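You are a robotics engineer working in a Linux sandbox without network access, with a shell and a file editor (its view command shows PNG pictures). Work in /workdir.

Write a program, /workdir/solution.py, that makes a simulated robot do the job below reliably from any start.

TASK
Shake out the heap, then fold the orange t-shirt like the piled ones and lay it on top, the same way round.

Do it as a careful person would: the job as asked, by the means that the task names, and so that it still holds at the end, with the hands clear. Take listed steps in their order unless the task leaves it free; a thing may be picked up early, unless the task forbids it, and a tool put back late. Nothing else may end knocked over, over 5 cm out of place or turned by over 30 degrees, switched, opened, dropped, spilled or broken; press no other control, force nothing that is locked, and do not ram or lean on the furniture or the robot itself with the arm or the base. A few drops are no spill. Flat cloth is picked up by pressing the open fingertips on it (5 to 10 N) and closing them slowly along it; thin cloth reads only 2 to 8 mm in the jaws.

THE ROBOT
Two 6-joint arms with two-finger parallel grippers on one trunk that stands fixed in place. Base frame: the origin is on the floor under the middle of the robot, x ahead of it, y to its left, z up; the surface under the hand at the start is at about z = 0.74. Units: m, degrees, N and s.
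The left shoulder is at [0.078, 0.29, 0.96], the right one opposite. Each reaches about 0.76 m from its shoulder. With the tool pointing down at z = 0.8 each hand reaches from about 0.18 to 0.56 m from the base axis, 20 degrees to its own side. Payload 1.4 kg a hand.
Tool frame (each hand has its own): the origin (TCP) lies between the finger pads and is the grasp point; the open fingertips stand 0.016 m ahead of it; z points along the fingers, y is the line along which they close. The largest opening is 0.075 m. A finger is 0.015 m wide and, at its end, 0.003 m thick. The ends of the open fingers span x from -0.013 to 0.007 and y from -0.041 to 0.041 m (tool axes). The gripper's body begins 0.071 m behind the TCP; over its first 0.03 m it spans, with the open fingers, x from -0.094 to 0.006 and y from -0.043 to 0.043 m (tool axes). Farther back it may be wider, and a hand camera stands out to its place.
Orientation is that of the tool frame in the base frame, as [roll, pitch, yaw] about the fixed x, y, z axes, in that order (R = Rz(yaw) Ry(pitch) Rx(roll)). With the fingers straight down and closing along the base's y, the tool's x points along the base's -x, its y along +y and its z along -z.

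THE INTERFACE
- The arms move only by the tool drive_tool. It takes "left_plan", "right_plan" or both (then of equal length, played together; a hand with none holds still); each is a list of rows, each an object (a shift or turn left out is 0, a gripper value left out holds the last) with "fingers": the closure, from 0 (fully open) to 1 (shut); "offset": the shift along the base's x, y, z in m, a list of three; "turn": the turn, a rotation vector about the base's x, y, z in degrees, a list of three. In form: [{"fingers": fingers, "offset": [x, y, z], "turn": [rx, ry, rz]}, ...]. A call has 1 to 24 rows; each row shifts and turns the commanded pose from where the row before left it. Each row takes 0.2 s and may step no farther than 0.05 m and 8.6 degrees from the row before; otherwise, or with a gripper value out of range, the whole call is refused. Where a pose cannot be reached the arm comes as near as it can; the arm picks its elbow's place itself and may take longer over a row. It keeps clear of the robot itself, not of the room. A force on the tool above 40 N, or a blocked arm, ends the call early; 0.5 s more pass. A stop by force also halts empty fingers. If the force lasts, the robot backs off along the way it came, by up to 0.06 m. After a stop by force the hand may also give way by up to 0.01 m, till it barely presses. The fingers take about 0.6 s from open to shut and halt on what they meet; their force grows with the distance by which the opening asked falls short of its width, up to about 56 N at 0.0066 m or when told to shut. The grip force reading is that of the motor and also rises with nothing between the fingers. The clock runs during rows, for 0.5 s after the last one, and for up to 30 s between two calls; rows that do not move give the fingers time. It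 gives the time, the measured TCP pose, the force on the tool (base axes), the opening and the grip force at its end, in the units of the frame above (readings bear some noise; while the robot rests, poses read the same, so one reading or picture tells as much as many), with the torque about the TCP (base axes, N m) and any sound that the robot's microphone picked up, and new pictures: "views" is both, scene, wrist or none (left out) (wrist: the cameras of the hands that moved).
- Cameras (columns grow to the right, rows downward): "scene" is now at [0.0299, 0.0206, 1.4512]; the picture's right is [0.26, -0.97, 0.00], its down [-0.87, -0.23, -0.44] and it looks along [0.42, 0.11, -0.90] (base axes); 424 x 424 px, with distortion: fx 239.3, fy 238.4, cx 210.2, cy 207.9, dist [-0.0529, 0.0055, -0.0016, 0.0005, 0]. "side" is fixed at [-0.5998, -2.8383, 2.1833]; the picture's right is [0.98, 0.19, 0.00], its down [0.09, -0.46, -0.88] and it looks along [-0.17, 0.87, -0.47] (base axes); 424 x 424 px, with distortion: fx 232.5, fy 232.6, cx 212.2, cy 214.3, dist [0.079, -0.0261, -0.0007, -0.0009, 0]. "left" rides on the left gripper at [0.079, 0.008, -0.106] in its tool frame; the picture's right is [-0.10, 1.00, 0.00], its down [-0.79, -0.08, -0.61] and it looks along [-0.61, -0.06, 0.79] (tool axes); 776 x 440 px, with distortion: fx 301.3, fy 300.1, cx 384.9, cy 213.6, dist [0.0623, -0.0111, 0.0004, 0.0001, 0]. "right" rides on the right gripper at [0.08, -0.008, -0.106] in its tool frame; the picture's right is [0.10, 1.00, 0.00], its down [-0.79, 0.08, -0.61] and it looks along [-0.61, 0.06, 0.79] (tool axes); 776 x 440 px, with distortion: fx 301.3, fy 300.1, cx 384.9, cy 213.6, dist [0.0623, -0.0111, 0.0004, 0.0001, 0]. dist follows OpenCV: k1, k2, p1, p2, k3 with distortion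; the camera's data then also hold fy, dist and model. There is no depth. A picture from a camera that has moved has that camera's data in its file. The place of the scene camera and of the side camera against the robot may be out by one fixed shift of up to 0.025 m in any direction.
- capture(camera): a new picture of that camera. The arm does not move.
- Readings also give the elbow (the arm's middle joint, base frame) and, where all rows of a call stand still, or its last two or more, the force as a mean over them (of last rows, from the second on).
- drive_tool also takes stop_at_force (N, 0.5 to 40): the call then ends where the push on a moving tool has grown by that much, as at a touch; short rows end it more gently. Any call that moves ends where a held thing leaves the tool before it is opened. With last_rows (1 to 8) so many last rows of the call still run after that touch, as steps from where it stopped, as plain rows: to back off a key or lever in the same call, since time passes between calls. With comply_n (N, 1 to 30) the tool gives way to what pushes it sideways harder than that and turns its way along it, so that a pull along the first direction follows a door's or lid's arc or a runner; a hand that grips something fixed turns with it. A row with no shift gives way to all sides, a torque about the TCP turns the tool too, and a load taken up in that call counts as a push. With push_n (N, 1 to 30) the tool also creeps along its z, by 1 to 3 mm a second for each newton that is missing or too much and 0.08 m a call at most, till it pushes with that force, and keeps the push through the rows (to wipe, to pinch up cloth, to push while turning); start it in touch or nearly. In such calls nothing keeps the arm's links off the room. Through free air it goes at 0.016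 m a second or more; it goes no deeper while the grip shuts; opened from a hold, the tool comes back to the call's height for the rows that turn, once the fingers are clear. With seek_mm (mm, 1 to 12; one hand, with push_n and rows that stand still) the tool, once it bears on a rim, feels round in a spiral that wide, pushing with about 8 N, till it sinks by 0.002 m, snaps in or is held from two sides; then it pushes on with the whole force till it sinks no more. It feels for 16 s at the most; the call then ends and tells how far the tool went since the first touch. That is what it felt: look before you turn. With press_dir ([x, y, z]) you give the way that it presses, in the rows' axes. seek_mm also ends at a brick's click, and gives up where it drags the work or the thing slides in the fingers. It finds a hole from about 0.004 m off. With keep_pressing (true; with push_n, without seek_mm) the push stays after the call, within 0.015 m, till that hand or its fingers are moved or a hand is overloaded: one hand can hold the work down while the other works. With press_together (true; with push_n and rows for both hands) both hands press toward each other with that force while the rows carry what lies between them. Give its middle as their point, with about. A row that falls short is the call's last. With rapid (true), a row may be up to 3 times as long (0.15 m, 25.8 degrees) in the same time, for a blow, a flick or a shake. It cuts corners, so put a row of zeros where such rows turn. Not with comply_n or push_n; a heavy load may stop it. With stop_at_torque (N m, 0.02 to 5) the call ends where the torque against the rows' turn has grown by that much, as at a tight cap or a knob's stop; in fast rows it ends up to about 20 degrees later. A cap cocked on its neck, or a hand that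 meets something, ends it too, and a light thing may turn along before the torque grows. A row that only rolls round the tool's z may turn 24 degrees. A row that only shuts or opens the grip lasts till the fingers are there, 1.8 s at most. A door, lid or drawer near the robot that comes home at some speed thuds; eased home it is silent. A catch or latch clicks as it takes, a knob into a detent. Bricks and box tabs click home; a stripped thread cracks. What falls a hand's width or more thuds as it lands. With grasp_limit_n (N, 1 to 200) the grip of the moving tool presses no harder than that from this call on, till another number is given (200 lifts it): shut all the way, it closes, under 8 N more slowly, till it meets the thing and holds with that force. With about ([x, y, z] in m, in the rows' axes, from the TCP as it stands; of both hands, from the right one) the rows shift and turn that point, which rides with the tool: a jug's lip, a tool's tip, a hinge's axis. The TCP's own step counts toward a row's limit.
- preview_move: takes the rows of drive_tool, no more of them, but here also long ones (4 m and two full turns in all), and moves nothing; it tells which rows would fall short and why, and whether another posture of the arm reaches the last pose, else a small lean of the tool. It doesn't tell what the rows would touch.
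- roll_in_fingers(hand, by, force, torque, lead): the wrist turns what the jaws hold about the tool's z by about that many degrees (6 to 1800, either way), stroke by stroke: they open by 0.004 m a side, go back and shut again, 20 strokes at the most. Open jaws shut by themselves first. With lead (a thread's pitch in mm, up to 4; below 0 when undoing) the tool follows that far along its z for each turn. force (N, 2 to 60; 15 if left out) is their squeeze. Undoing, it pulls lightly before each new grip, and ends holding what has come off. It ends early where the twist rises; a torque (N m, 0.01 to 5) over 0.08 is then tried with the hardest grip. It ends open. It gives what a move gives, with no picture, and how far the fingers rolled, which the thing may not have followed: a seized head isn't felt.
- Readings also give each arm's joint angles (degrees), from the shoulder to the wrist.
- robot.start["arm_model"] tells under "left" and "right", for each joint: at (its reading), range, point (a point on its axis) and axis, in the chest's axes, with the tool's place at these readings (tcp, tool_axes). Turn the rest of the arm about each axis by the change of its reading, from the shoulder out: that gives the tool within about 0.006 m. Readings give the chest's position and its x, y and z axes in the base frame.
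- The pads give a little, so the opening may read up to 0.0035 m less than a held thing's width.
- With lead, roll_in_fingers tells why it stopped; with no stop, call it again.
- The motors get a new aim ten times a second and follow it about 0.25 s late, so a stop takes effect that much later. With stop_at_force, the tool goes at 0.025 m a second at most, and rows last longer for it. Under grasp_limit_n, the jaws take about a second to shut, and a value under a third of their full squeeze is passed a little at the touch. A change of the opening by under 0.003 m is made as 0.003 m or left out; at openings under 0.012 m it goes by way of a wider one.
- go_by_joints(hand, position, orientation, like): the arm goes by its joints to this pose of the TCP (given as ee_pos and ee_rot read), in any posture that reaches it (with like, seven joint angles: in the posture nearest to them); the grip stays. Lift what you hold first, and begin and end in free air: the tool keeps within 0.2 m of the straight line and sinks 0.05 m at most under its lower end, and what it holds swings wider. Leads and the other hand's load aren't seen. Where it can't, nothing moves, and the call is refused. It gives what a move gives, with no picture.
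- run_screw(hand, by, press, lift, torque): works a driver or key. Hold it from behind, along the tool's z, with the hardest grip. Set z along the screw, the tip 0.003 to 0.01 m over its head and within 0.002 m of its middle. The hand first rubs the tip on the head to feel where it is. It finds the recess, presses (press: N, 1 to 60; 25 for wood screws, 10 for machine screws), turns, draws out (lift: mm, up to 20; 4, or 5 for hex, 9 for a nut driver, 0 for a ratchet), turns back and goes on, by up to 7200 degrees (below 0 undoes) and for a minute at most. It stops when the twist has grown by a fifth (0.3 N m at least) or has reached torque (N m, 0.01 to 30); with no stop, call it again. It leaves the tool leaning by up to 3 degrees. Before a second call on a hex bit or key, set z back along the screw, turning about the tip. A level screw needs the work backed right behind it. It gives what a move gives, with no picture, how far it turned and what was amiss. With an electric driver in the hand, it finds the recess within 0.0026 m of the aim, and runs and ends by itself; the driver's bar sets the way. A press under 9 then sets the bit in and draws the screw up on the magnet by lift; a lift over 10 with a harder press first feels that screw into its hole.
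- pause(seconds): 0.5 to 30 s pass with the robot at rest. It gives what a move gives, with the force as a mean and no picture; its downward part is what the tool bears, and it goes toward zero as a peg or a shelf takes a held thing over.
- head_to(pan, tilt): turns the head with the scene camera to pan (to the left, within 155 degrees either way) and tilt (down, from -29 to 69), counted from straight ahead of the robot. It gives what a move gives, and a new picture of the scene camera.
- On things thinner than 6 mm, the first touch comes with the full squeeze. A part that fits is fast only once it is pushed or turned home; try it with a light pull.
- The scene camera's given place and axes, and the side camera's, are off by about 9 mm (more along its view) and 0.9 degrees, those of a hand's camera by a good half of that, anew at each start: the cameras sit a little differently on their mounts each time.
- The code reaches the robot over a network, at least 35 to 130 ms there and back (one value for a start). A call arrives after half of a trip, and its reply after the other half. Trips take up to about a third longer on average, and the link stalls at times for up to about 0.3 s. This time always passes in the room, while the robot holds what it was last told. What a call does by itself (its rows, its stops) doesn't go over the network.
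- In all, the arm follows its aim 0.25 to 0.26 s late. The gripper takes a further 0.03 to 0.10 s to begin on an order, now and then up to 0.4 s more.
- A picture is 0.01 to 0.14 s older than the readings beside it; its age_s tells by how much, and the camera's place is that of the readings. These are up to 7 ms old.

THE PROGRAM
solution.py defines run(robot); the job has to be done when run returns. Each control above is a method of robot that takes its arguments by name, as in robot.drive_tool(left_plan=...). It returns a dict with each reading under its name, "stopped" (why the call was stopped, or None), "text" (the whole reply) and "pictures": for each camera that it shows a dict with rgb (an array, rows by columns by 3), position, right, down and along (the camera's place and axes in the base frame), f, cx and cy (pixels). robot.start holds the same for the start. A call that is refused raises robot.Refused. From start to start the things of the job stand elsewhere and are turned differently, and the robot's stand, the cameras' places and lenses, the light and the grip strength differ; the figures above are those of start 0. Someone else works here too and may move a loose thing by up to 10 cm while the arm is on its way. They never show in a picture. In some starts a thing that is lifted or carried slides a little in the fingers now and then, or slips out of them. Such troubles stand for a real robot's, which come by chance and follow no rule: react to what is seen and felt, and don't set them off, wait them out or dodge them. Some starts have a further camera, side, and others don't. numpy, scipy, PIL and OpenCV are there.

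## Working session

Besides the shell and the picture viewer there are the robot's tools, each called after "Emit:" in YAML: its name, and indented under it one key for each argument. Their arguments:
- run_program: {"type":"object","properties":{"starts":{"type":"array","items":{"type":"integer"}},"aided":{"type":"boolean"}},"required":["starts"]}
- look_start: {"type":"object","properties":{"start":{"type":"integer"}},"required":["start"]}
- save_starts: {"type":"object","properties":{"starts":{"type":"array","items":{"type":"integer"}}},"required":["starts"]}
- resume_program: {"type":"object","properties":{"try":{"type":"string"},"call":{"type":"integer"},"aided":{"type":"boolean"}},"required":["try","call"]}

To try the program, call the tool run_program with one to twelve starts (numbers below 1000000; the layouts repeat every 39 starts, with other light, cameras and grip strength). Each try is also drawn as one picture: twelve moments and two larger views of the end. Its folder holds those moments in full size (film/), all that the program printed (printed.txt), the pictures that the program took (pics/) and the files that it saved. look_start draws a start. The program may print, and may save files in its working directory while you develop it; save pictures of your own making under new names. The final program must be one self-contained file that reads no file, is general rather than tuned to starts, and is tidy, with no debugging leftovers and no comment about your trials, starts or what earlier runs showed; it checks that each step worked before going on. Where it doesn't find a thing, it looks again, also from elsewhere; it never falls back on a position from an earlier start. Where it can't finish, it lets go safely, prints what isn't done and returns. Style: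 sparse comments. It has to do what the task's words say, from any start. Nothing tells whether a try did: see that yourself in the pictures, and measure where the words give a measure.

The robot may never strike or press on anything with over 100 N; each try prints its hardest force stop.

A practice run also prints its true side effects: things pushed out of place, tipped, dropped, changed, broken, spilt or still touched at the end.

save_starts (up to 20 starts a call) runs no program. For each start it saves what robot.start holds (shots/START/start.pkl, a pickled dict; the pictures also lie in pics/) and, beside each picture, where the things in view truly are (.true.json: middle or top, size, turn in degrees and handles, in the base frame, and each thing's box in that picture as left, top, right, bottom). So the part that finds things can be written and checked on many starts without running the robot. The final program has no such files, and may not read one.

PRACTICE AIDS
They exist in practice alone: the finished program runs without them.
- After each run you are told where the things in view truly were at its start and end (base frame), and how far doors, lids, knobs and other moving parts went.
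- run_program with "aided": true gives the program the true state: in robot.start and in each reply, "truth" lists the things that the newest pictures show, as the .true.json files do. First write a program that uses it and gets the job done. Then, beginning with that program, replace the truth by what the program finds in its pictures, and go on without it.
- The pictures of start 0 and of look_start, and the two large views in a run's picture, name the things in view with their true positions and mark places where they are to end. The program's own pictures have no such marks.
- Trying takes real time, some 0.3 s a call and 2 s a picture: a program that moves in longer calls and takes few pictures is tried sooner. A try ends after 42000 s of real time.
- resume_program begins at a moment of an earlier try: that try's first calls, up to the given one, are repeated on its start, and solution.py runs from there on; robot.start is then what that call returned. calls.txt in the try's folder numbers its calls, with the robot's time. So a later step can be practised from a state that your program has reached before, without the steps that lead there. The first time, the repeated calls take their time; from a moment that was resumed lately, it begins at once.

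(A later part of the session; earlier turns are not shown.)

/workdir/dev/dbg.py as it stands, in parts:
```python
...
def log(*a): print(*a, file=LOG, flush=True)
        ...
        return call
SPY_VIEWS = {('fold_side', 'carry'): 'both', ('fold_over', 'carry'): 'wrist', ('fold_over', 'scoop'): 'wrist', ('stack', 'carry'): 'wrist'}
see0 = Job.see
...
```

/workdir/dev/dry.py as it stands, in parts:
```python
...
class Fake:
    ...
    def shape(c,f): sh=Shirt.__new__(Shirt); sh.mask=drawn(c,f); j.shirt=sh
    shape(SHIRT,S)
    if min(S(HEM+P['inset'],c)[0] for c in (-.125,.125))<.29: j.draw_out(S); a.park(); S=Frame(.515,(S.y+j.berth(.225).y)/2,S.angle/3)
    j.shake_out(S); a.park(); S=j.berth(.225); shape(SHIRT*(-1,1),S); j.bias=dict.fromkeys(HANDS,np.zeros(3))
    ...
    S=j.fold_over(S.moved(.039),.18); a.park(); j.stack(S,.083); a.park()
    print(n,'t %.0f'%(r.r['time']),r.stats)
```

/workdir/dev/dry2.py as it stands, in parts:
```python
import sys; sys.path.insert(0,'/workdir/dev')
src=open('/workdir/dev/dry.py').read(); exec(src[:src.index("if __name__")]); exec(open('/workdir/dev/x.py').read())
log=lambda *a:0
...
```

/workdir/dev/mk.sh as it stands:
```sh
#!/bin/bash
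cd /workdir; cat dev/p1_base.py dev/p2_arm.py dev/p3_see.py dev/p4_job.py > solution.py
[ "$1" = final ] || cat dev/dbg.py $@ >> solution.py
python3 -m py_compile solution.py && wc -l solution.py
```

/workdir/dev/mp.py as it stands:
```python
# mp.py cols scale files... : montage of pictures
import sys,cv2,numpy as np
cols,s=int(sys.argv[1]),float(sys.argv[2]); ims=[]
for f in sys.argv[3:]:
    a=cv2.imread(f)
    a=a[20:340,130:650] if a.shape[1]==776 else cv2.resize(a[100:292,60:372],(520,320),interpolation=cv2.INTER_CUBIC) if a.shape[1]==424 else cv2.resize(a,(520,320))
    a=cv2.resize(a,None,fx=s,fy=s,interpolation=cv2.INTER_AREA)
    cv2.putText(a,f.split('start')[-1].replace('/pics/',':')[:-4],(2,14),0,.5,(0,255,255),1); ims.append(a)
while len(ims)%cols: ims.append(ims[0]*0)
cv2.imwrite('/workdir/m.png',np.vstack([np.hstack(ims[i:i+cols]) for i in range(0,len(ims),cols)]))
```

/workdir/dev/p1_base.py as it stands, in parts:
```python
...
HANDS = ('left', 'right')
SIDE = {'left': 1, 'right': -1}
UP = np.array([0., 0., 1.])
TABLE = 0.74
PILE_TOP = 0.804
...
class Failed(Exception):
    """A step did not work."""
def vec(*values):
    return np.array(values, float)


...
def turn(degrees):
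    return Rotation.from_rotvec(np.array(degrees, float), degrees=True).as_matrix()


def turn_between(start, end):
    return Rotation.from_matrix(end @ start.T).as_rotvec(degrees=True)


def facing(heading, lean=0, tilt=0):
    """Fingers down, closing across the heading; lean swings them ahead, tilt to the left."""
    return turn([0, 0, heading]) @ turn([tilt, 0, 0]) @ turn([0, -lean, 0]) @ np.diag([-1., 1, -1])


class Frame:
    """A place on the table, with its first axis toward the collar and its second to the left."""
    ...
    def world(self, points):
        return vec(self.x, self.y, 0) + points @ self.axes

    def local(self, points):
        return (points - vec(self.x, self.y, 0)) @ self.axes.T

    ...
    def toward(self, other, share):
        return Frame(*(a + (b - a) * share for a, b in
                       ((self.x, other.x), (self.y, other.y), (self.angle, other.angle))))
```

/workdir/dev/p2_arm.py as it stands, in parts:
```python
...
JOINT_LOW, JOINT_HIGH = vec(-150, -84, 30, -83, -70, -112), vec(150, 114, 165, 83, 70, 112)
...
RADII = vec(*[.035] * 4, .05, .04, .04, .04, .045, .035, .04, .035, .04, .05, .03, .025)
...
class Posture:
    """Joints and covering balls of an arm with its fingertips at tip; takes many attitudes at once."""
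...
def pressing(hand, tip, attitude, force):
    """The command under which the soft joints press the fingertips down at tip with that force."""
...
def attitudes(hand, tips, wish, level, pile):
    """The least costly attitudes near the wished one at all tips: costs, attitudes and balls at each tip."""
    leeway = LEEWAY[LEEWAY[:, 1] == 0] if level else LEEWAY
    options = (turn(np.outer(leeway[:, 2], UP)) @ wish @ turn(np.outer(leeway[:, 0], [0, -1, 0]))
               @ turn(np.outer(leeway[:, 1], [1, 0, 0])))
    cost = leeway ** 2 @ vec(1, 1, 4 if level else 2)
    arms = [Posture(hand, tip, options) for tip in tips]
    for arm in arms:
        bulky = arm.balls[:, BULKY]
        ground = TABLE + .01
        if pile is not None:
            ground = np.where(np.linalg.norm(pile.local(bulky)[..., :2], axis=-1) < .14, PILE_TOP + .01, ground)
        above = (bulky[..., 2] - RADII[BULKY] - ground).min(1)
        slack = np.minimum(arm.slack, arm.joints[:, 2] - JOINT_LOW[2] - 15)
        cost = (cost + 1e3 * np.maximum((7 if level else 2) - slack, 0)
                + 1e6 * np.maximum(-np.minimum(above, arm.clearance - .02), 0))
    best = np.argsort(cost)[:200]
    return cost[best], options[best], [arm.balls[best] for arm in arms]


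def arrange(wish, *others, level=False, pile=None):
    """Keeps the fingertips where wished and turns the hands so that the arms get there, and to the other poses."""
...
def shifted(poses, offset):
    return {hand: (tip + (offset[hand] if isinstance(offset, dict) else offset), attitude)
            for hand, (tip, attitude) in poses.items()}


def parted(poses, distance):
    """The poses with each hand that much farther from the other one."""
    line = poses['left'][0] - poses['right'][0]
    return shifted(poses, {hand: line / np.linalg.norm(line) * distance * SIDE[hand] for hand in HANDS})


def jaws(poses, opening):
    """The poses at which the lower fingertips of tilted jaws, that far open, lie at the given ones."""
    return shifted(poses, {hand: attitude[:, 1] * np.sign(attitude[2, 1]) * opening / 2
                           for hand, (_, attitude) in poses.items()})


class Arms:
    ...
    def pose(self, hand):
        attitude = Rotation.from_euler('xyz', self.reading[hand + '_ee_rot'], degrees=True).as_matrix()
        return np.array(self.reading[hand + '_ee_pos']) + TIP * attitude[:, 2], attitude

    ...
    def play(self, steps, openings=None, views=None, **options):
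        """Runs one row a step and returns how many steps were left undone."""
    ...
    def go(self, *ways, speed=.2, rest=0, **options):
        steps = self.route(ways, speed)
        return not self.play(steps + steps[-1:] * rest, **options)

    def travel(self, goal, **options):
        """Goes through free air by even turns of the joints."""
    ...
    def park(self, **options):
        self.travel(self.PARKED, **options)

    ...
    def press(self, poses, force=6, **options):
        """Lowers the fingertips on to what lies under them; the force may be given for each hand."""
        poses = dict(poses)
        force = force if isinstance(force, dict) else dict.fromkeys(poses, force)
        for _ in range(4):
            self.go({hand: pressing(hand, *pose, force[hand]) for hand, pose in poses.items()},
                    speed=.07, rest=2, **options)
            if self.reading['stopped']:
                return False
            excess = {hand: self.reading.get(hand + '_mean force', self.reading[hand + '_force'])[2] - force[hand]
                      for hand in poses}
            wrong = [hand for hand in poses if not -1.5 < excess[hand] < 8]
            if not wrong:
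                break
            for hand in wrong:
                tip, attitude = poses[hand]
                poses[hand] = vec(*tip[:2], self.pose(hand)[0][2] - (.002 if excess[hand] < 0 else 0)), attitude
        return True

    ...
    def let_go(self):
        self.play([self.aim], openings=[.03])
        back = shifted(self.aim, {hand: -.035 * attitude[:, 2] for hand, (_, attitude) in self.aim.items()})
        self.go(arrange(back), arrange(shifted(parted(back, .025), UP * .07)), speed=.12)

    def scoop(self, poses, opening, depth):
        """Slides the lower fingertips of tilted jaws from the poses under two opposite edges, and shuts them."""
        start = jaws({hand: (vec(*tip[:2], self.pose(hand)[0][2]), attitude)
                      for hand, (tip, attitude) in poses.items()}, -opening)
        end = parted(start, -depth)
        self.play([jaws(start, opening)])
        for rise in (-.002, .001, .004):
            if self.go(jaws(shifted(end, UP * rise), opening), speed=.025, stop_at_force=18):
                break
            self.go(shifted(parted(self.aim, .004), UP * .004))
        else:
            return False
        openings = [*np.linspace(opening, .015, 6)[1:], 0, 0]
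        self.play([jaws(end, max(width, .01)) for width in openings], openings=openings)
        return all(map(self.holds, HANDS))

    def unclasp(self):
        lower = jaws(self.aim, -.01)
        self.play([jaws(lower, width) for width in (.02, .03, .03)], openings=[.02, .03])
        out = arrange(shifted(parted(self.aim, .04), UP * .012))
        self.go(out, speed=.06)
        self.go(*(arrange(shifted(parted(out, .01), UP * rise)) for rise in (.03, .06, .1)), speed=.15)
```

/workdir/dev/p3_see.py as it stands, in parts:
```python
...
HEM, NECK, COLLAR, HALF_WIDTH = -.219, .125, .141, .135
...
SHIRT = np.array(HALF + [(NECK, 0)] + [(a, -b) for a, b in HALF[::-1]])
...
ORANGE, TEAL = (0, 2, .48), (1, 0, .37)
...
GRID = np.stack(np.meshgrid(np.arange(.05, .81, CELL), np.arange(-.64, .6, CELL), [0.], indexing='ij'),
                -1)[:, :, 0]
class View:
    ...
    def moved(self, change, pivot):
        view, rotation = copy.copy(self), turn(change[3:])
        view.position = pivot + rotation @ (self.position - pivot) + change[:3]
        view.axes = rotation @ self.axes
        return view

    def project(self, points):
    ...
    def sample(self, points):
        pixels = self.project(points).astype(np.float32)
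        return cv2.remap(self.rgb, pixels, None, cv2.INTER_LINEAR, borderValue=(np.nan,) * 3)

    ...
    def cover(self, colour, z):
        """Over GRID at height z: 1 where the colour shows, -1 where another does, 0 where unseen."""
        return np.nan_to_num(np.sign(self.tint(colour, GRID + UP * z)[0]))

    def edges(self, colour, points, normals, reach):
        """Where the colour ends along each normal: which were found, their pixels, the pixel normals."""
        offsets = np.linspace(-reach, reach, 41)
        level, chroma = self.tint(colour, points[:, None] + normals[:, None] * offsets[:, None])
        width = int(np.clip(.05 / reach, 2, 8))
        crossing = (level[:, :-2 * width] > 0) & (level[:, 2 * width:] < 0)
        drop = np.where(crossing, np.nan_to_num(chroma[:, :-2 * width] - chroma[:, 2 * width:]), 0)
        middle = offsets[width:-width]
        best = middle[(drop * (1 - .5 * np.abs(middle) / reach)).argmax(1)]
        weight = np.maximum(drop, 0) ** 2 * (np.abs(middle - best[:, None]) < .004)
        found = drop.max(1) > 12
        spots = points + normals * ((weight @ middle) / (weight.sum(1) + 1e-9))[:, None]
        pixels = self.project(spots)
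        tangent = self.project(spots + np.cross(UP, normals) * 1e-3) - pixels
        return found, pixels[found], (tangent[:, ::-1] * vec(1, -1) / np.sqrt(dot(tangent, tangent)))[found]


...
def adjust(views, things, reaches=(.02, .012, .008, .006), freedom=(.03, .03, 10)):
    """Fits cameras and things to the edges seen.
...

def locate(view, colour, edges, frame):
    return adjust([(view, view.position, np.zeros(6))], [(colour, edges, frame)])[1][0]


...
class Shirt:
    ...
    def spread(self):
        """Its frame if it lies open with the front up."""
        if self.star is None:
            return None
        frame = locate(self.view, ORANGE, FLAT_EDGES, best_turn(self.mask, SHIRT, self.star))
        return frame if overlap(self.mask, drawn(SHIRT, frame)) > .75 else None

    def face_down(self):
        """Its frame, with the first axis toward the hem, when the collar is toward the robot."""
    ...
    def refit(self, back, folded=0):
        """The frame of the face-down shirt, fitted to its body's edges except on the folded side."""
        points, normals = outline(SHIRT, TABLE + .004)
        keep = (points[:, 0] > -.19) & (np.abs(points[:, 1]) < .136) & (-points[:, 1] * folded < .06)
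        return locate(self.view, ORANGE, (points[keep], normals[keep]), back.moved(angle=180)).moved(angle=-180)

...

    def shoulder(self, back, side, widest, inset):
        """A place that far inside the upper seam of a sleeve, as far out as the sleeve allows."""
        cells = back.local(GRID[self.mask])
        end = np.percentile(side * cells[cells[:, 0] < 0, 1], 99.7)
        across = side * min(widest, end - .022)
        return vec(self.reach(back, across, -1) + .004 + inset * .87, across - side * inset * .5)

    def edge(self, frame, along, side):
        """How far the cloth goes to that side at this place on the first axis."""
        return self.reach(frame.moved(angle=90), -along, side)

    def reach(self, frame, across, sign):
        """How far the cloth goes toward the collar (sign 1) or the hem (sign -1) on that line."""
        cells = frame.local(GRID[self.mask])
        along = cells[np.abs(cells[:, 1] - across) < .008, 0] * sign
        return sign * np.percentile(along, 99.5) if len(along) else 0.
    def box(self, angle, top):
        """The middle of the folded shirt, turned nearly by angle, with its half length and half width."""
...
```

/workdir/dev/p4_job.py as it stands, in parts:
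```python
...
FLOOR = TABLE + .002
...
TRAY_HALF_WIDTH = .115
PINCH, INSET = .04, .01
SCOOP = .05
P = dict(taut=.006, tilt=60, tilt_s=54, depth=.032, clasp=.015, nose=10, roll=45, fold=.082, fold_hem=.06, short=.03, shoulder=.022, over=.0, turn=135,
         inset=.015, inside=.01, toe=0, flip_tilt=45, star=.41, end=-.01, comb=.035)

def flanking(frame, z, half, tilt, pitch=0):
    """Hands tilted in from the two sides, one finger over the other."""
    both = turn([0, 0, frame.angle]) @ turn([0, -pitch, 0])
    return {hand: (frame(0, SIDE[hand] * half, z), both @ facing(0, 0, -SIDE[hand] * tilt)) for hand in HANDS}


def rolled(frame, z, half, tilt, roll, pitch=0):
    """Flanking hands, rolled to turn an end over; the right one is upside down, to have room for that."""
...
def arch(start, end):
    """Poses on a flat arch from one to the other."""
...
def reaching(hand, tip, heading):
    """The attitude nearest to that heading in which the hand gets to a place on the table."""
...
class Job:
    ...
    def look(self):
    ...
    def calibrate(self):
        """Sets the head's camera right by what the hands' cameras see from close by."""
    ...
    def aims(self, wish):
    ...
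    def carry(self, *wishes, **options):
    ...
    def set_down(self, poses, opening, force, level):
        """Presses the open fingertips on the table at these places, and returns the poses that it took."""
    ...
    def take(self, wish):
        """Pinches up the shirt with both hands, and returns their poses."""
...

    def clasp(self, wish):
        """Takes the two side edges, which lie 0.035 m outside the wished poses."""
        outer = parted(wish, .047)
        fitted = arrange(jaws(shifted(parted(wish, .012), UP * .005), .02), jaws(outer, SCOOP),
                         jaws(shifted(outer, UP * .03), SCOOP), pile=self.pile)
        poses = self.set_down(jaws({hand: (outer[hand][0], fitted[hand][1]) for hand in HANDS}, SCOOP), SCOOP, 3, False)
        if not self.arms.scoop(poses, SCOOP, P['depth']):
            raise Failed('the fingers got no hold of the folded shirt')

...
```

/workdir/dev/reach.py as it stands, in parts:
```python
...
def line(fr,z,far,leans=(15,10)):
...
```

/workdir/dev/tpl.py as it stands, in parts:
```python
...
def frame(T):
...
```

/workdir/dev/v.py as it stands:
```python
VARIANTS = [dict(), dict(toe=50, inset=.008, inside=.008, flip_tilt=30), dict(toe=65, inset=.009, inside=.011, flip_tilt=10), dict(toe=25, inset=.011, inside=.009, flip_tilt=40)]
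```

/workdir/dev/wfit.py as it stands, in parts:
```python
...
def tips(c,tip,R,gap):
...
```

View /workdir/m.png

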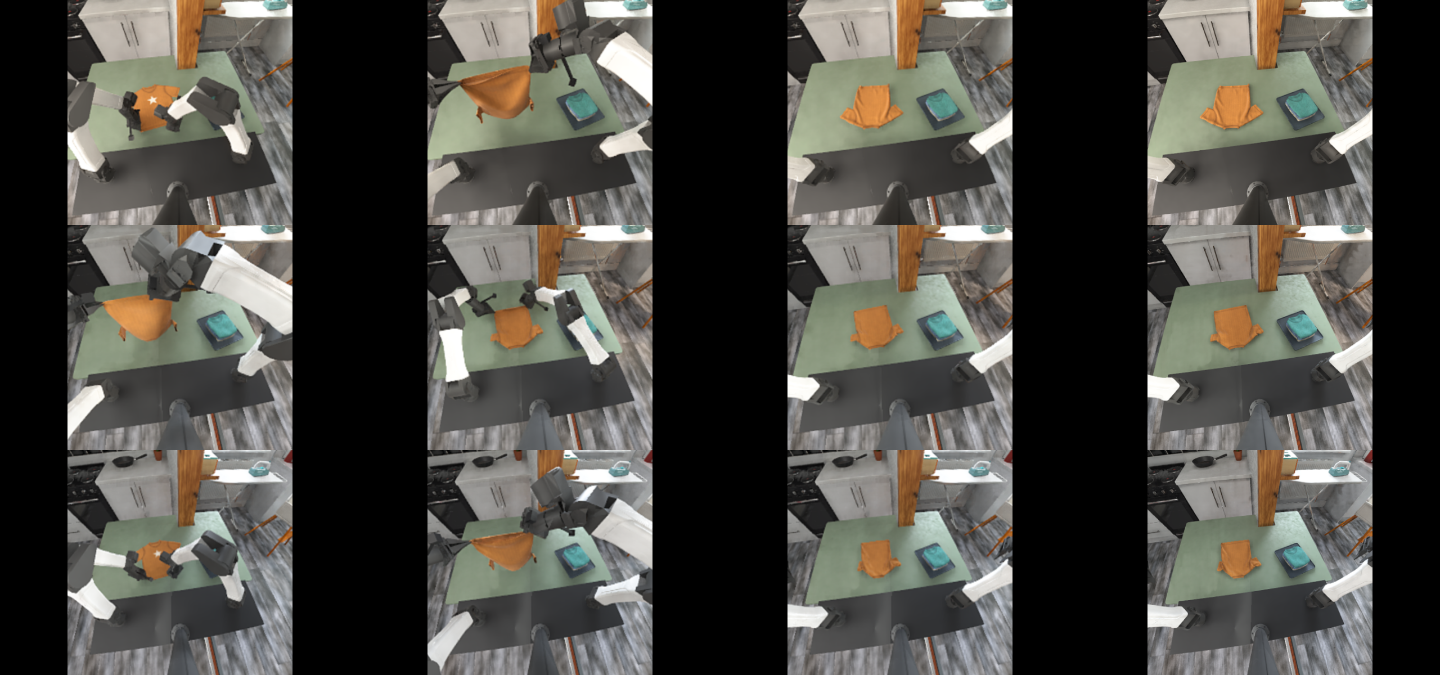

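```bash
cd /workdir; grep -v '^      T' runs/040_start9/log.txt | tail -8 | cut -c1-220; tail -3 runs/040_start9/calls.txt | cut -c1-600; python3 - <<'EOF'
import cv2,glob
f=sorted(glob.glob('/workdir/runs/040_start9/film/*'))[-1]; a=cv2.imread(f)[60:300,150:540]
cv2.imwrite('/workdir/m.png',cv2.resize(a,None,fx=2.2,fy=2.2,interpolation=cv2.INTER_CUBIC))
EOF
cat > /tmp/t.py <<'EOF'
exec(''.join(open(f'/workdir/dev/{n}.py').read() for n in('p1_base','p2_arm','p3_see','p4_job')))
np.set_printoptions(precision=3,suppress=True)
for g,pile in ((Frame(.355,.03,0),Frame(.389,-.307,-14)),(Frame(.36,.059,0),Frame(.368,-.249,1)),(Frame(.34,.13,5),Frame(.368,-.177,-10))):
    wish=rolled(g,FLOOR,.035,54,0); outer=parted(wish,.047)
    f=arrange(jaws(shifted(parted(wish, .012), UP * .005), .02), jaws(outer, SCOOP),jaws(shifted(outer, UP * .03), SCOOP), pile=pile)
    p=jaws({h:(outer[h][0],f[h][1]) for h in HANDS},SCOOP); a=Posture('right',*p['right'])
    print('z',p['right'][1][:,2],'x',p['right'][1][:,0],a.joints.round()); print(np.c_[pile.local(a.balls[8:]),RADII[8:]])
EOF
python3 /tmp/t.py
```

```text
055 look                         t=0/782
    see: pile (0.387 -0.307 -13.9) area 0.0438 box (0.453 0.034 6.6) 0.334 x 0.129 | pile err [-2. -1.] 0.1
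       wish {'left': [0.339, 0.08], 'right': [0.361, -0.044]}
056 fold_over>clasp>set_down>set_down>travel t=140/786 | l [0.345 0.12  0.872] e[1 0 0] F[-3  0  0] g0.0304 | r [ 0.386 -0.094  0.868] e[ 2 -3 -2] F[1 0 0] g0.0297
057 fold_over>clasp>set_down>set_down>travel t=141/786 | l [0.337 0.105 0.872] e[3 0 0] F[-1  0  2] g0.0304 | r [ 0.366 -0.072  0.87 ] e[ 1 -4 -2] F[ 4  2 -1] g0.0297
058 fold_over>clasp>set_down>set_down t=142/787 | l [0.342 0.078 0.794] e[ 3 -2  2] F[0 1 2] g0.0504 | r [ 0.363 -0.048  0.794] e[ 2 -4  1] F[-1 -2  3] g0.0497
059 fold_over>clasp>set_down>set_down>press t=143/790 | l [0.337 0.082 0.765] e[ 1 -3 12] F[ 0 -1 -1] g0.0504 | r [ 0.358 -0.051  0.785] e[ 7  1 38] F[ 0 -2  1] g0.0497
   !! ['stopped in row 5 (right hand): the force on the tool passed its limit at 55 N (the readings are from after the stop); the commanded pose is now the measured one']
57 140.7 s drive_tool
58 141.9 s drive_tool
59 143.4 s drive_tool
z [ 0.329  0.739 -0.588] x [ 0.914 -0.407  0.   ] [  36.   38.  154.  -62.   24. -109.]
[[-0.198  0.073  0.917  0.045]
 [-0.144  0.136  0.9    0.035]
 [-0.132  0.15   0.923  0.04 ]
 [-0.156  0.144  0.849  0.035]
 [-0.154  0.158  0.839  0.04 ]
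 [-0.157  0.175  0.827  0.05 ]
 [-0.099  0.214  0.792  0.03 ]
 [-0.03   0.143  0.834  0.025]]
z [ 0.288  0.646 -0.707] x [ 0.914 -0.407  0.   ] [  42.   32.  143.  -38.   17. -107.]
[[-0.129  0.111  0.943  0.045]
 [-0.069  0.163  0.916  0.035]
 [-0.052  0.178  0.936  0.04 ]
 [-0.081  0.166  0.864  0.035]
 [-0.075  0.177  0.852  0.04 ]
 [-0.075  0.193  0.837  0.05 ]
 [-0.012  0.21   0.795  0.03 ]
 [ 0.039  0.13   0.846  0.025]]
z [ 0.23   0.669 -0.707] x [ 0.946 -0.326  0.   ] [  51.   36.  133.  -33.   14. -105.]
[[-0.145  0.071  0.943  0.045]
 [-0.106  0.141  0.916  0.035]
 [-0.096  0.16   0.937  0.04 ]
 [-0.117  0.14   0.864  0.035]
 [-0.115  0.152  0.852  0.04 ]
 [-0.118  0.167  0.837  0.05 ]
 [-0.062  0.201  0.795  0.03 ]
 [ 0.009  0.138  0.846  0.025]]
```

View /workdir/m.png

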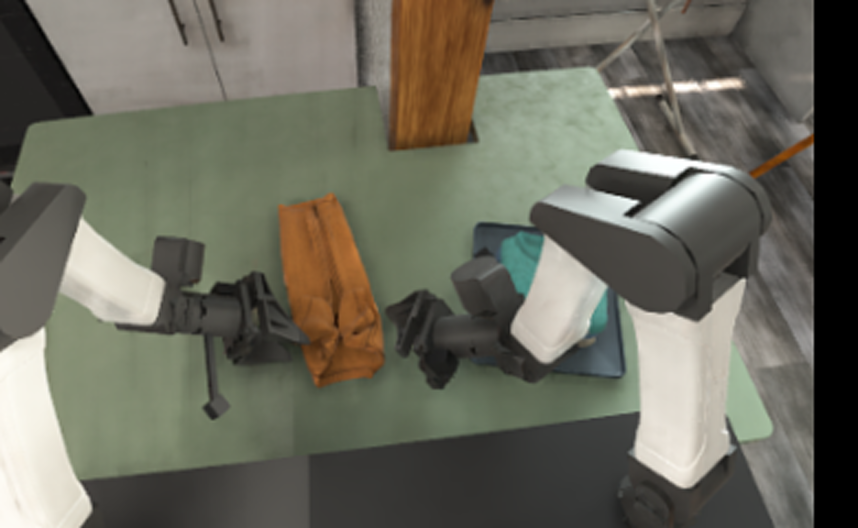

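```bash
cd /workdir; ls runs/040_start9/pics | tail -6; python3 dev/mp.py 2 1 $(ls runs/040_start9/pics/*_right.png | tail -1) $(ls runs/040_start9/pics/*_left.png | tail -1); cat runs/040_start9/pics/$(ls runs/040_start9/pics | grep right.json | tail -1) | head -c 700
```

```text
072_scene.json
072_scene.png
077_left.json
077_left.png
077_right.json
077_right.png
{"position": [0.394, -0.1728, 0.8553], "right": [-0.1682, -0.5306, -0.8308], "down": [-0.9308, -0.1918, 0.3109], "along": [-0.3244, 0.8256, -0.4617], "f": 301.3, "cx": 384.9, "cy": 213.6, "fy": 300.1, "dist": [0.0623, -0.0111, 0.0004, 0.0001, 0], "model": "radial", "age_s": 0.028}
```

View /workdir/m.png

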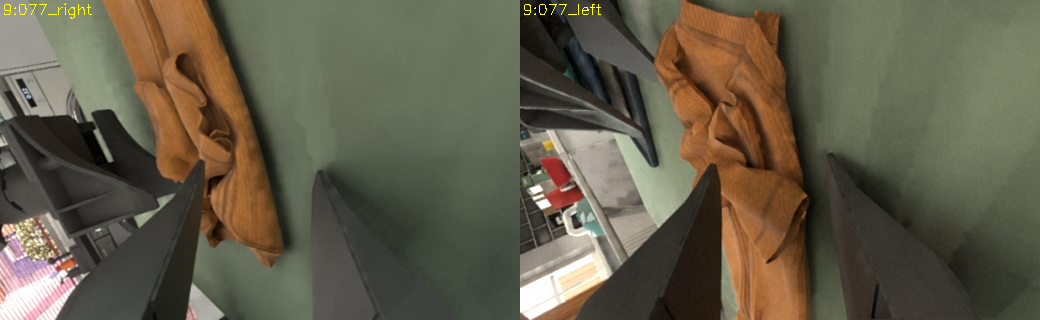

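```bash
cd /workdir; cp dev/p2_arm.py dev/p2_040.py; cp dev/p3_see.py dev/p3_040.py; python3 - <<'EOF'
def sub(path, pairs):
    s=open(path).read()
    for a,b in pairs:
        assert s.count(a)==1,(path,a,s.count(a))
        s=s.replace(a,b)
    open(path,'w').write(s)
sub('dev/p2_arm.py',[
("slack = np.minimum(arm.slack, arm.joints[:, 2] - JOINT_LOW[2] - 15)",
 "slack = np.minimum(arm.slack, np.minimum(arm.joints[:, 2] - JOINT_LOW[2], JOINT_HIGH[2] - arm.joints[:, 2]) - 15)"),
("(7 if level else 2) - slack","(7 if level else 4) - slack"),
("                    speed=.07, rest=2, **options)","                    speed=.025, rest=2, stop_at_force=25, **options)"),
("for rise in (-.002, .001, .004):","for rise in (0, .002, .004):"),
])
sub('dev/p3_see.py',[
('''    def edges(self, colour, points, normals, reach):
        """Where the colour ends along each normal: which were found, their pixels, the pixel normals."""
''','''    def hide(self, balls):
        """Blanks what these balls of an arm may cover."""
        hidden = np.zeros(self.rgb.shape[:2], np.uint8)
        sizes = (RADII + .015) * self.focal[0] / ((balls - self.position) @ self.axes[:, 2])
        for centre, size in zip(self.project(balls), sizes):
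            cv2.circle(hidden, centre.round().astype(int).tolist(), int(np.clip(size, 1, 200)), 1, -1)
        self.rgb[hidden > 0] = np.nan

    def ends(self, colour, points, normals, reach):
        """Where the colour ends along each normal: which were found, and how far out."""
'''),
('''        found = drop.max(1) > 12
        spots = points + normals * ((weight @ middle) / (weight.sum(1) + 1e-9))[:, None]
''','''        return drop.max(1) > 12, (weight @ middle) / (weight.sum(1) + 1e-9)

    def edges(self, colour, points, normals, reach):
        """The same ends in the picture: which were found, their pixels, the pixel normals."""
        found, offsets = self.ends(colour, points, normals, reach)
        spots = points + normals * offsets[:, None]
'''),
('''    def shoulder(self, back, side, widest, inset):
        """A place that far inside the upper seam of a sleeve, as far out as the sleeve allows."""
        cells = back.local(GRID[self.mask])
        end = np.percentile(side * cells[cells[:, 0] < 0, 1], 99.7)
        across = side * min(widest, end - .022)
''','''    def follow(self, view, back, side, expected):
        """Where the frame back has gone in a later view, going by the outline of the side left lying."""
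        points, normals = self.rim()
        points, normals = back.local(points), normals @ back.axes.T
        keep = side * points[:, 1] < np.where(points[:, 0] < -.1, .03, -.02)
        return locate(view, ORANGE, (points[keep], normals[keep]), expected, (.03, .02, .012, .008))

    def cuff(self, back, side):
        """The outermost point of a sleeve."""
        cells = back.local(GRID[self.mask])[:, :2]
        cells = cells[cells[:, 0] < .03]
        return cells[side * cells[:, 1] >= np.percentile(side * cells[:, 1], 99.7)].mean(0)

    def shoulder(self, back, side, widest, inset):
        """A place that far inside the upper seam of a sleeve, as far out as the sleeve allows."""
        across = side * min(widest, abs(self.cuff(back, side)[1]) - .017)
'''),
('''def locate(view, colour, edges, frame):
    return adjust([(view, view.position, np.zeros(6))], [(colour, edges, frame)])[1][0]''',
'''def locate(view, colour, edges, frame, reaches=(.02, .012, .008, .006)):
    return adjust([(view, view.position, np.zeros(6))], [(colour, edges, frame)], reaches)[1][0]'''),
])
s=open('dev/p4_job.py').read()
a=s.index('    def clasp(')
new='''    def clasp(self, wish, depth):
        """Slides the lower fingers from the wished places that far under two side edges, and shuts the jaws."""
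        fitted = arrange(jaws(shifted(parted(wish, -depth), UP * .005), .02), jaws(wish, SCOOP),
                         jaws(shifted(wish, UP * .03), SCOOP), pile=self.pile)
        poses = self.set_down(jaws({hand: (wish[hand][0], fitted[hand][1]) for hand in HANDS}, SCOOP), SCOOP, 3, False)
        if not self.arms.scoop(poses, SCOOP, depth):
            raise Failed('the fingers got no hold of the folded shirt')

    def slide(self, starts, ends):
        """Presses the fingertips on the cloth at the starts, and slides it to the ends."""
        arms = self.arms
        first, last = (arrange({hand: (tip + UP * .003, reaching(hand, tip, 0)) for hand, tip in tips.items()},
                               pile=self.pile) for tips in (starts, ends))
        arms.travel(arrange(shifted(first, UP * .1), pile=self.pile))
        arms.go(shifted(first, UP * .03), openings=[.015])
        if not arms.press(first, 3):
            raise Failed('the hands could not get down to the shirt')
        arms.go({hand: pressing(hand, vec(*tip[:2], arms.pose(hand)[0][2]), attitude, 3)
                 for hand, (tip, attitude) in last.items()}, speed=.025, stop_at_force=25)
        arms.go(*(shifted({hand: arms.pose(hand) for hand in HANDS}, UP * rise) for rise in (.015, .1)), speed=.1)

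    def rim(self):
        """How far to the left the pile's tray goes where the shirt is folded."""
        return max(self.pile(x - self.pile.x, TRAY_HALF_WIDTH)[1] for x in (.36, .46))

    def berth(self):
        """Where the star of the open shirt can lie clear of the tray."""
        return Frame(P['star'], max(self.rim() + .225, .095), 5)

    def shake(self, wish):
        high = self.aims(wish)
        low = shifted(high, -UP * .045)
        self.arms.play([high, low] * 3 + [low] * 2, rapid=True)

    def draw_out(self, shirt):
        """Draws the shirt by its shoulders to where the hands have room at its hem."""
        goal = Frame(.51, (shirt.y + self.berth().y) / 2, shirt.angle / 3)
        self.slide(*({hand: frame(.06, SIDE[hand] * .1, FLOOR) for hand in HANDS} for frame in (shirt, goal)))

    def shake_out(self, shirt):
        """Lifts the shirt by its hem corners, shakes it and lays it face down, the collar toward the robot."""
        inset, toe = P['inset'], P['toe']
        half = HALF_WIDTH - P['inside']
        grip, place, length = shirt.moved(HEM + inset), self.berth().moved(-COLLAR), COLLAR - HEM - inset

        def holding(frame, height, pitch, share=1, tilt=P['flip_tilt'], taut=P['taut']):
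            swing = toe + share * (180 - 2 * toe)
            both = turn([0, 0, frame.angle]) @ turn([0, -pitch, 0])
            headings = {'left': min(swing, 115), 'right': 180 - swing}
            return {hand: (frame(0, SIDE[hand] * (half + taut), FLOOR + height),
                           both @ turn([-SIDE[hand] * tilt, 0, 0]) @ facing(headings[hand])) for hand in HANDS}

        held = self.take(holding(grip, 0, 0, 0, 0, 0))
        self.carry(shifted(held, UP * .05 + shirt.axes[0] * .01), holding(grip.moved(.06), .15, 10, .3),
                   holding(grip.moved(.1), .26, 30, .6), holding(place.moved(.08), length + .05, 45, .8), speed=.2)
        self.shake(holding(place.moved(.08), length + .08, 45, .8))
        self.carry(holding(place.moved(P['back'] - .01), length + .025, 45, .8), speed=.12)
        end = place.moved(length + P['end'])
        self.carry(*[holding(place.moved(along), height, pitch) for along, height, pitch in (
            (P['back'], length - P['dip'], 45), (.05, length - P['dip2'], 35), (length - .16, .15, 15), (length - .07, .07, 5))],
            holding(end, .014, 5), speed=.15)
        self.arms.play([self.arms.aim] * 2, openings=[.03])
        combed = shifted(self.arms.aim, {hand: end.axes[0] * P['comb'] + end.axes[1] * SIDE[hand] * .035 for hand in HANDS})
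        self.arms.go(arrange(combed), arrange(shifted(parted(combed, .01), UP * .03)),
                     arrange(shifted(parted(combed, .02), UP * .1)), speed=.1)

    def smooth(self, back):
        """Strokes both sleeves outward."""
        self.slide({hand: back(*self.shirt.cuff(back, SIDE[hand]) + (.003, -SIDE[hand] * .022), FLOOR) for hand in HANDS},
                   {hand: back(-.045, SIDE[hand] * .205, FLOOR) for hand in HANDS})

    def bare_view(self):
        """The head's latest view, without the arms."""
        view = self.view(self.arms.reading)
        for hand in HANDS:
            view.hide(Posture(hand, *self.arms.pose(hand)).balls)
        return view

    def overhang(self, back, side, goal):
        """How far the crease lies outside its place, at the hem (left hand) and at the shoulder (right hand)."""
        view = self.bare_view()
        crease, excess = crease_of(self.shirt.follow(view, back, side, goal), side), {}
        for hand, stretch in (('left', (.19, .27)), ('right', (-.02, .04))):
            points = np.array([crease(along, 0, TABLE + .012) for along in np.linspace(*stretch, 15)])
            found, offsets = view.ends(ORANGE, points, points * 0 + side * crease.axes[1], .04)
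            excess[hand] = np.median(offsets[found]) if found.sum() > 3 else np.nan
        return excess

    def fold_side(self, back, side, shift):
        """Draws the shirt outward by shift at a hem corner and a sleeve, and lays that side over the back."""
        hem = self.shirt.reach(back, side * .11, 1) - .02
        widest = .2 if side < 0 else np.clip(.26 - back(-.06, 0)[1], .15, .2)
        spots = {'left': vec(hem, self.shirt.edge(back, hem, side) - side * INSET),
                 'right': self.shirt.shoulder(back, side, widest, INSET)}
        headings = {'left': back.angle, 'right': back.angle + (55 if side > 0 else -45)}
        held = self.take({hand: (back(*spot, FLOOR), reaching(hand, back(*spot), headings[hand]))
                          for hand, spot in spots.items()})
        goal = back.moved(0, side * shift)
        crease = crease_of(goal, side)
        places = {hand: crease.local(goal(*spot))[:2] * vec(1, side) for hand, spot in spots.items()}
        lengths = {hand: radius - P['short'] for hand, (_, radius) in places.items()}
        laid = {'left': turn(crease.axes[0] * side * P['roll']) @ held['left'][1],
                'right': turn(-goal.axes[1] * P['flag']) @ facing(goal.angle - side * P['yaw'])}
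        rise = np.interp(goal(*spots['right'])[1] - self.rim(), (-.04, -.01), (.06, 0)) + (.04 if side * shift > .01 else 0)

        def holding(out, up, share):
            poses = {}
            for hand, (along, radius) in places.items():
                radius = np.interp(out, (-1, 1), (lengths[hand], radius))
                height = .02 + max(up * radius, rise * (out > -.1) * (hand == 'right'))
                poses[hand] = (crease(along, side * out * radius, FLOOR + height),
                               turn(turn_between(held[hand][1], laid[hand]) * share) @ held[hand][1])
            return poses

        self.carry(shifted(held, UP * .012), holding(1, 0, 0), holding(.6, .35, .15), holding(0, .65, .55),
                   holding(-.5, .4, .9), holding(-1, 0, 1), speed=.1, views='scene')
        for _ in range(3):
            excess = {hand: np.nan_to_num(value) for hand, value in self.overhang(back, side, goal).items()}
            if max(excess.values()) < .004:
                break
            for hand in HANDS:
                lengths[hand] = min(lengths[hand] + np.clip(1.8 * excess[hand], -.008, .04), .135)
            self.carry(holding(-1, 0, 1), speed=.05, views='scene')
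        self.arms.let_go()
        return goal

    def fold_over(self, strip, length):
        """Carries the shoulders over on to the hem."""
        along = np.mean([self.shirt.reach(strip, across, -1) for across in (-.065, .065)]) + P['shoulder']
        right, left = (self.shirt.edge(strip, along + .005, side) for side in (-1, 1))
        grip, half = strip.moved(along, (left + right) / 2), (left - right) / 2 + .012
        self.clasp(rolled(grip, FLOOR, half, P['tilt_s'], 0), P['depth'])
        half += .004 - P['depth']
        start = self.aims(rolled(grip, FLOOR + .02, half, P['tilt_s'], 0))
        laid = self.aims(rolled(strip.moved(-along + P['over']), FLOOR + .025, half, 50, P['turn']))
        self.arms.carry(start, *map(arrange, arch(start, laid)), speed=.12)
        self.arms.unclasp()
        return strip.moved(length / 2)

    def stack(self, packet, under):
        """Takes the folded shirt by the side edges of both its halves, and sets it on the pile."""
        along, nose = P['clasp'], P['nose']
        upper, lower = (vec(*(shirt.edge(packet, along, side) for side in (-1, 1))) for shirt in (self.shirt, under))
        middle = (max(upper[0], lower[0]) + min(upper[1], lower[1])) / 2
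        inner, outer = min(np.abs(np.r_[upper, lower] - middle)) - .02, max(np.abs(upper - middle)) + .012
        inner = np.clip(inner, max(outer - .055, .036), outer - .03)
        grip, place, half = packet.moved(along, middle), self.pile.moved(along, middle), inner + .004
        self.clasp(flanking(grip, FLOOR, outer, P['tilt']), outer - inner)
        self.carry(flanking(grip, .8, half, P['tilt'], nose), flanking(grip, .92, half, 50, nose), speed=.1)
        self.carry(*[flanking(grip.toward(place.moved(-P['lead']), share), .92, half, 50, nose) for share in (.25, .5, .75, 1)], speed=.15)
        self.carry(flanking(place.moved(-P['lead']), .86, half, 50, nose), flanking(place.moved(-P['lead'] / 3), .83, half, 50, nose * .7),
                   flanking(place, PILE_TOP + .008, half, 50), speed=.05)
        self.arms.unclasp()

    def do(self):
        self.look()
        self.calibrate()
        shirt = self.shirt.spread()
        if min(shirt(HEM, across)[0] for across in (-.125, .125)) < .27:
            self.draw_out(shirt)
            self.look()
        self.shake_out(self.shirt.spread())
        self.look()
        back = self.shirt.face_down()
        if min(abs(self.shirt.cuff(back, side)[1]) for side in (-1, 1)) < .2:
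            self.smooth(back)
            self.look()
            back = self.shirt.face_down()
        rim = self.rim()
        back = self.fold_side(back, -1, max(back.y - max(rim + .15, np.clip(rim + .19, .055, .07)), 0))
        self.look()
        back = self.shirt.refit(back, -1)
        back = self.fold_side(back, 1, max(rim + .19 - back(-.08, 0)[1], 0))
        self.look()
        strip, length, half = self.shirt.box(back.angle, TABLE + .015)
        under = self.shirt
        place = self.fold_over(strip, length)
        self.look()
        packet, length, half = self.shirt.box(place.angle, TABLE + .025)
        self.stack(packet, under)
        self.arms.park()


def run(robot):
    Job(robot).do()
'''
s=s[:a]+new
a=s.index('P = dict('); b=s.index('def flanking')
s=s[:a]+'''P = dict(taut=.006, tilt=60, tilt_s=54, depth=.032, clasp=.03, nose=10, roll=45, fold=.08, fold_hem=.072, short=.035, shoulder=.022, over=.0, turn=135,
         inset=.009, inside=.011, toe=65, flip_tilt=10, star=.42, end=-.01, comb=.035, back=-.02, dip=.015, dip2=.08, flag=20, yaw=55, lead=.012)


def crease_of(back, side):
    """The line along which a side is folded, from the shoulder toward the hem."""
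    return back.moved(-.08, side * P['fold'], side * np.degrees((P['fold_hem'] - P['fold']) / .28))


'''+s[b:]
open('dev/p4_job.py','w').write(s)

s=open('dev/dry.py').read()
a=s.index("    if min(S(HEM+P['inset']"); b=s.index("    print(n,")
s=s[:a]+'''    if min(S(HEM,c)[0] for c in (-.125,.125))<.27: j.draw_out(S); a.park(); S=Frame(.51,(S.y+j.berth().y)/2,S.angle/3)
    j.shake_out(S); a.park(); S=j.berth(); shape(SHIRT*(-1,1),S); j.bias=dict.fromkeys(HANDS,np.zeros(3)); j.smooth(S); a.park(); rim=j.rim()
    j.overhang=lambda *a:dict(left=0,right=0)
    G=j.fold_side(S,-1,max(S.y-max(rim+.15,np.clip(rim+.19,.055,.07)),0)); a.park(); shape(SHIRT*(-1,1),G); S=j.fold_side(G,1,max(rim+.19-G(-.08,0)[1],0)); a.park(); shape(np.c_[-SHIRT[:,0],SHIRT[:,1].clip(-.08,.08)],S)
    S=j.fold_over(S.moved(.039),.18); a.park(); j.stack(S,j.shirt); a.park()
'''+s[b:]
open('dev/dry.py','w').write(s)
s=open('dev/dbg.py').read()
s=s.replace("SPY_VIEWS = {('fold_side', 'carry'): 'both', ('fold_over', 'carry'): 'wrist', ('fold_over', 'scoop'): 'wrist', ('stack', 'carry'): 'wrist'}",
"SPY_VIEWS = {('fold_over', 'carry'): 'both', ('stack', 'carry'): 'wrist'}")
s+='''over0 = Job.overhang
def overhang(self, back, side, goal):
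    e = over0(self, back, side, goal); v = self.bare_view(); f = self.shirt.follow(v, back, side, goal)
    log('       overhang', side, {h: round(float(x) * 1e3, 1) for h, x in e.items()}, 'body', (goal.local(f(0, 0))[:2] * 1e3).round(), round(f.angle - goal.angle, 1))
    A, B = np.meshgrid(np.arange(.27, -.19, -.002), np.arange(.24, -.24, -.002), indexing='ij')
    im = np.ascontiguousarray(np.nan_to_num(v.sample(f.world(np.dstack([A, B, A * 0 + .75])))).clip(0, 255).astype(np.uint8)[:, :, ::-1])
    for y in (0, -.08, .08): cv2.line(im, (int((.24 - y) / .002), 0), (int((.24 - y) / .002), 230), (255, 255, 0), 1)
    cv2.imwrite('ov%03d.jpg' % self.robot.n, im); return e
Job.overhang = overhang
'''
open('dev/dbg.py','w').write(s)
EOF
echo "VARIANTS = [dict(), dict(back=-.05, dip=.03, dip2=.05, flip_tilt=25)]" > dev/v.py
python3 dev/dry.py $(seq 0 19) 41 44 47 51 2>&1 | cut -c1-260
```

```text
0 t 149 {}
1 t 148 {}
2 t 146 {}
3 t 163 {}
4 t 164 {'park:269>travel': {'slackl': -2}}
5 t 163 {}
6 t 162 {}
7 t 164 {}
8 t 150 {'fold_side:878>take': {'gap': 23}}
9 t 165 {}
10 t 164 {}
11 t 163 {}
12 t 168 {}
13 t 165 {}
14 t 148 {}
15 t 163 {}
16 t 165 {'fold_side:878>take': {'gap': 23}}
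17 t 164 {}
18 t 163 {}
19 t 163 {}
41 t 147 {'shake_out:839>carry': {'slackl': -3}}
44 t 164 {'shake_out:839>carry': {'slackl': -3}}
47 t 150 {'shake_out:839>carry': {'slackl': -11}, 'shake_out:841>carry': {'slackl': -4}, 'fold_side:878>take': {'gap': 23}}
51 t 168 {'shake_out:839>carry': {'slackl': -12}, 'shake_out:841>carry': {'slackl': -5}}
```

```bash
cd /workdir; echo "VARIANTS = [dict(), dict(back=-.04, dip=.03, dip2=.05, flip_tilt=25)]" > dev/v.py; dev/mk.sh dev/v.py
```

```text
1072 solution.py
```

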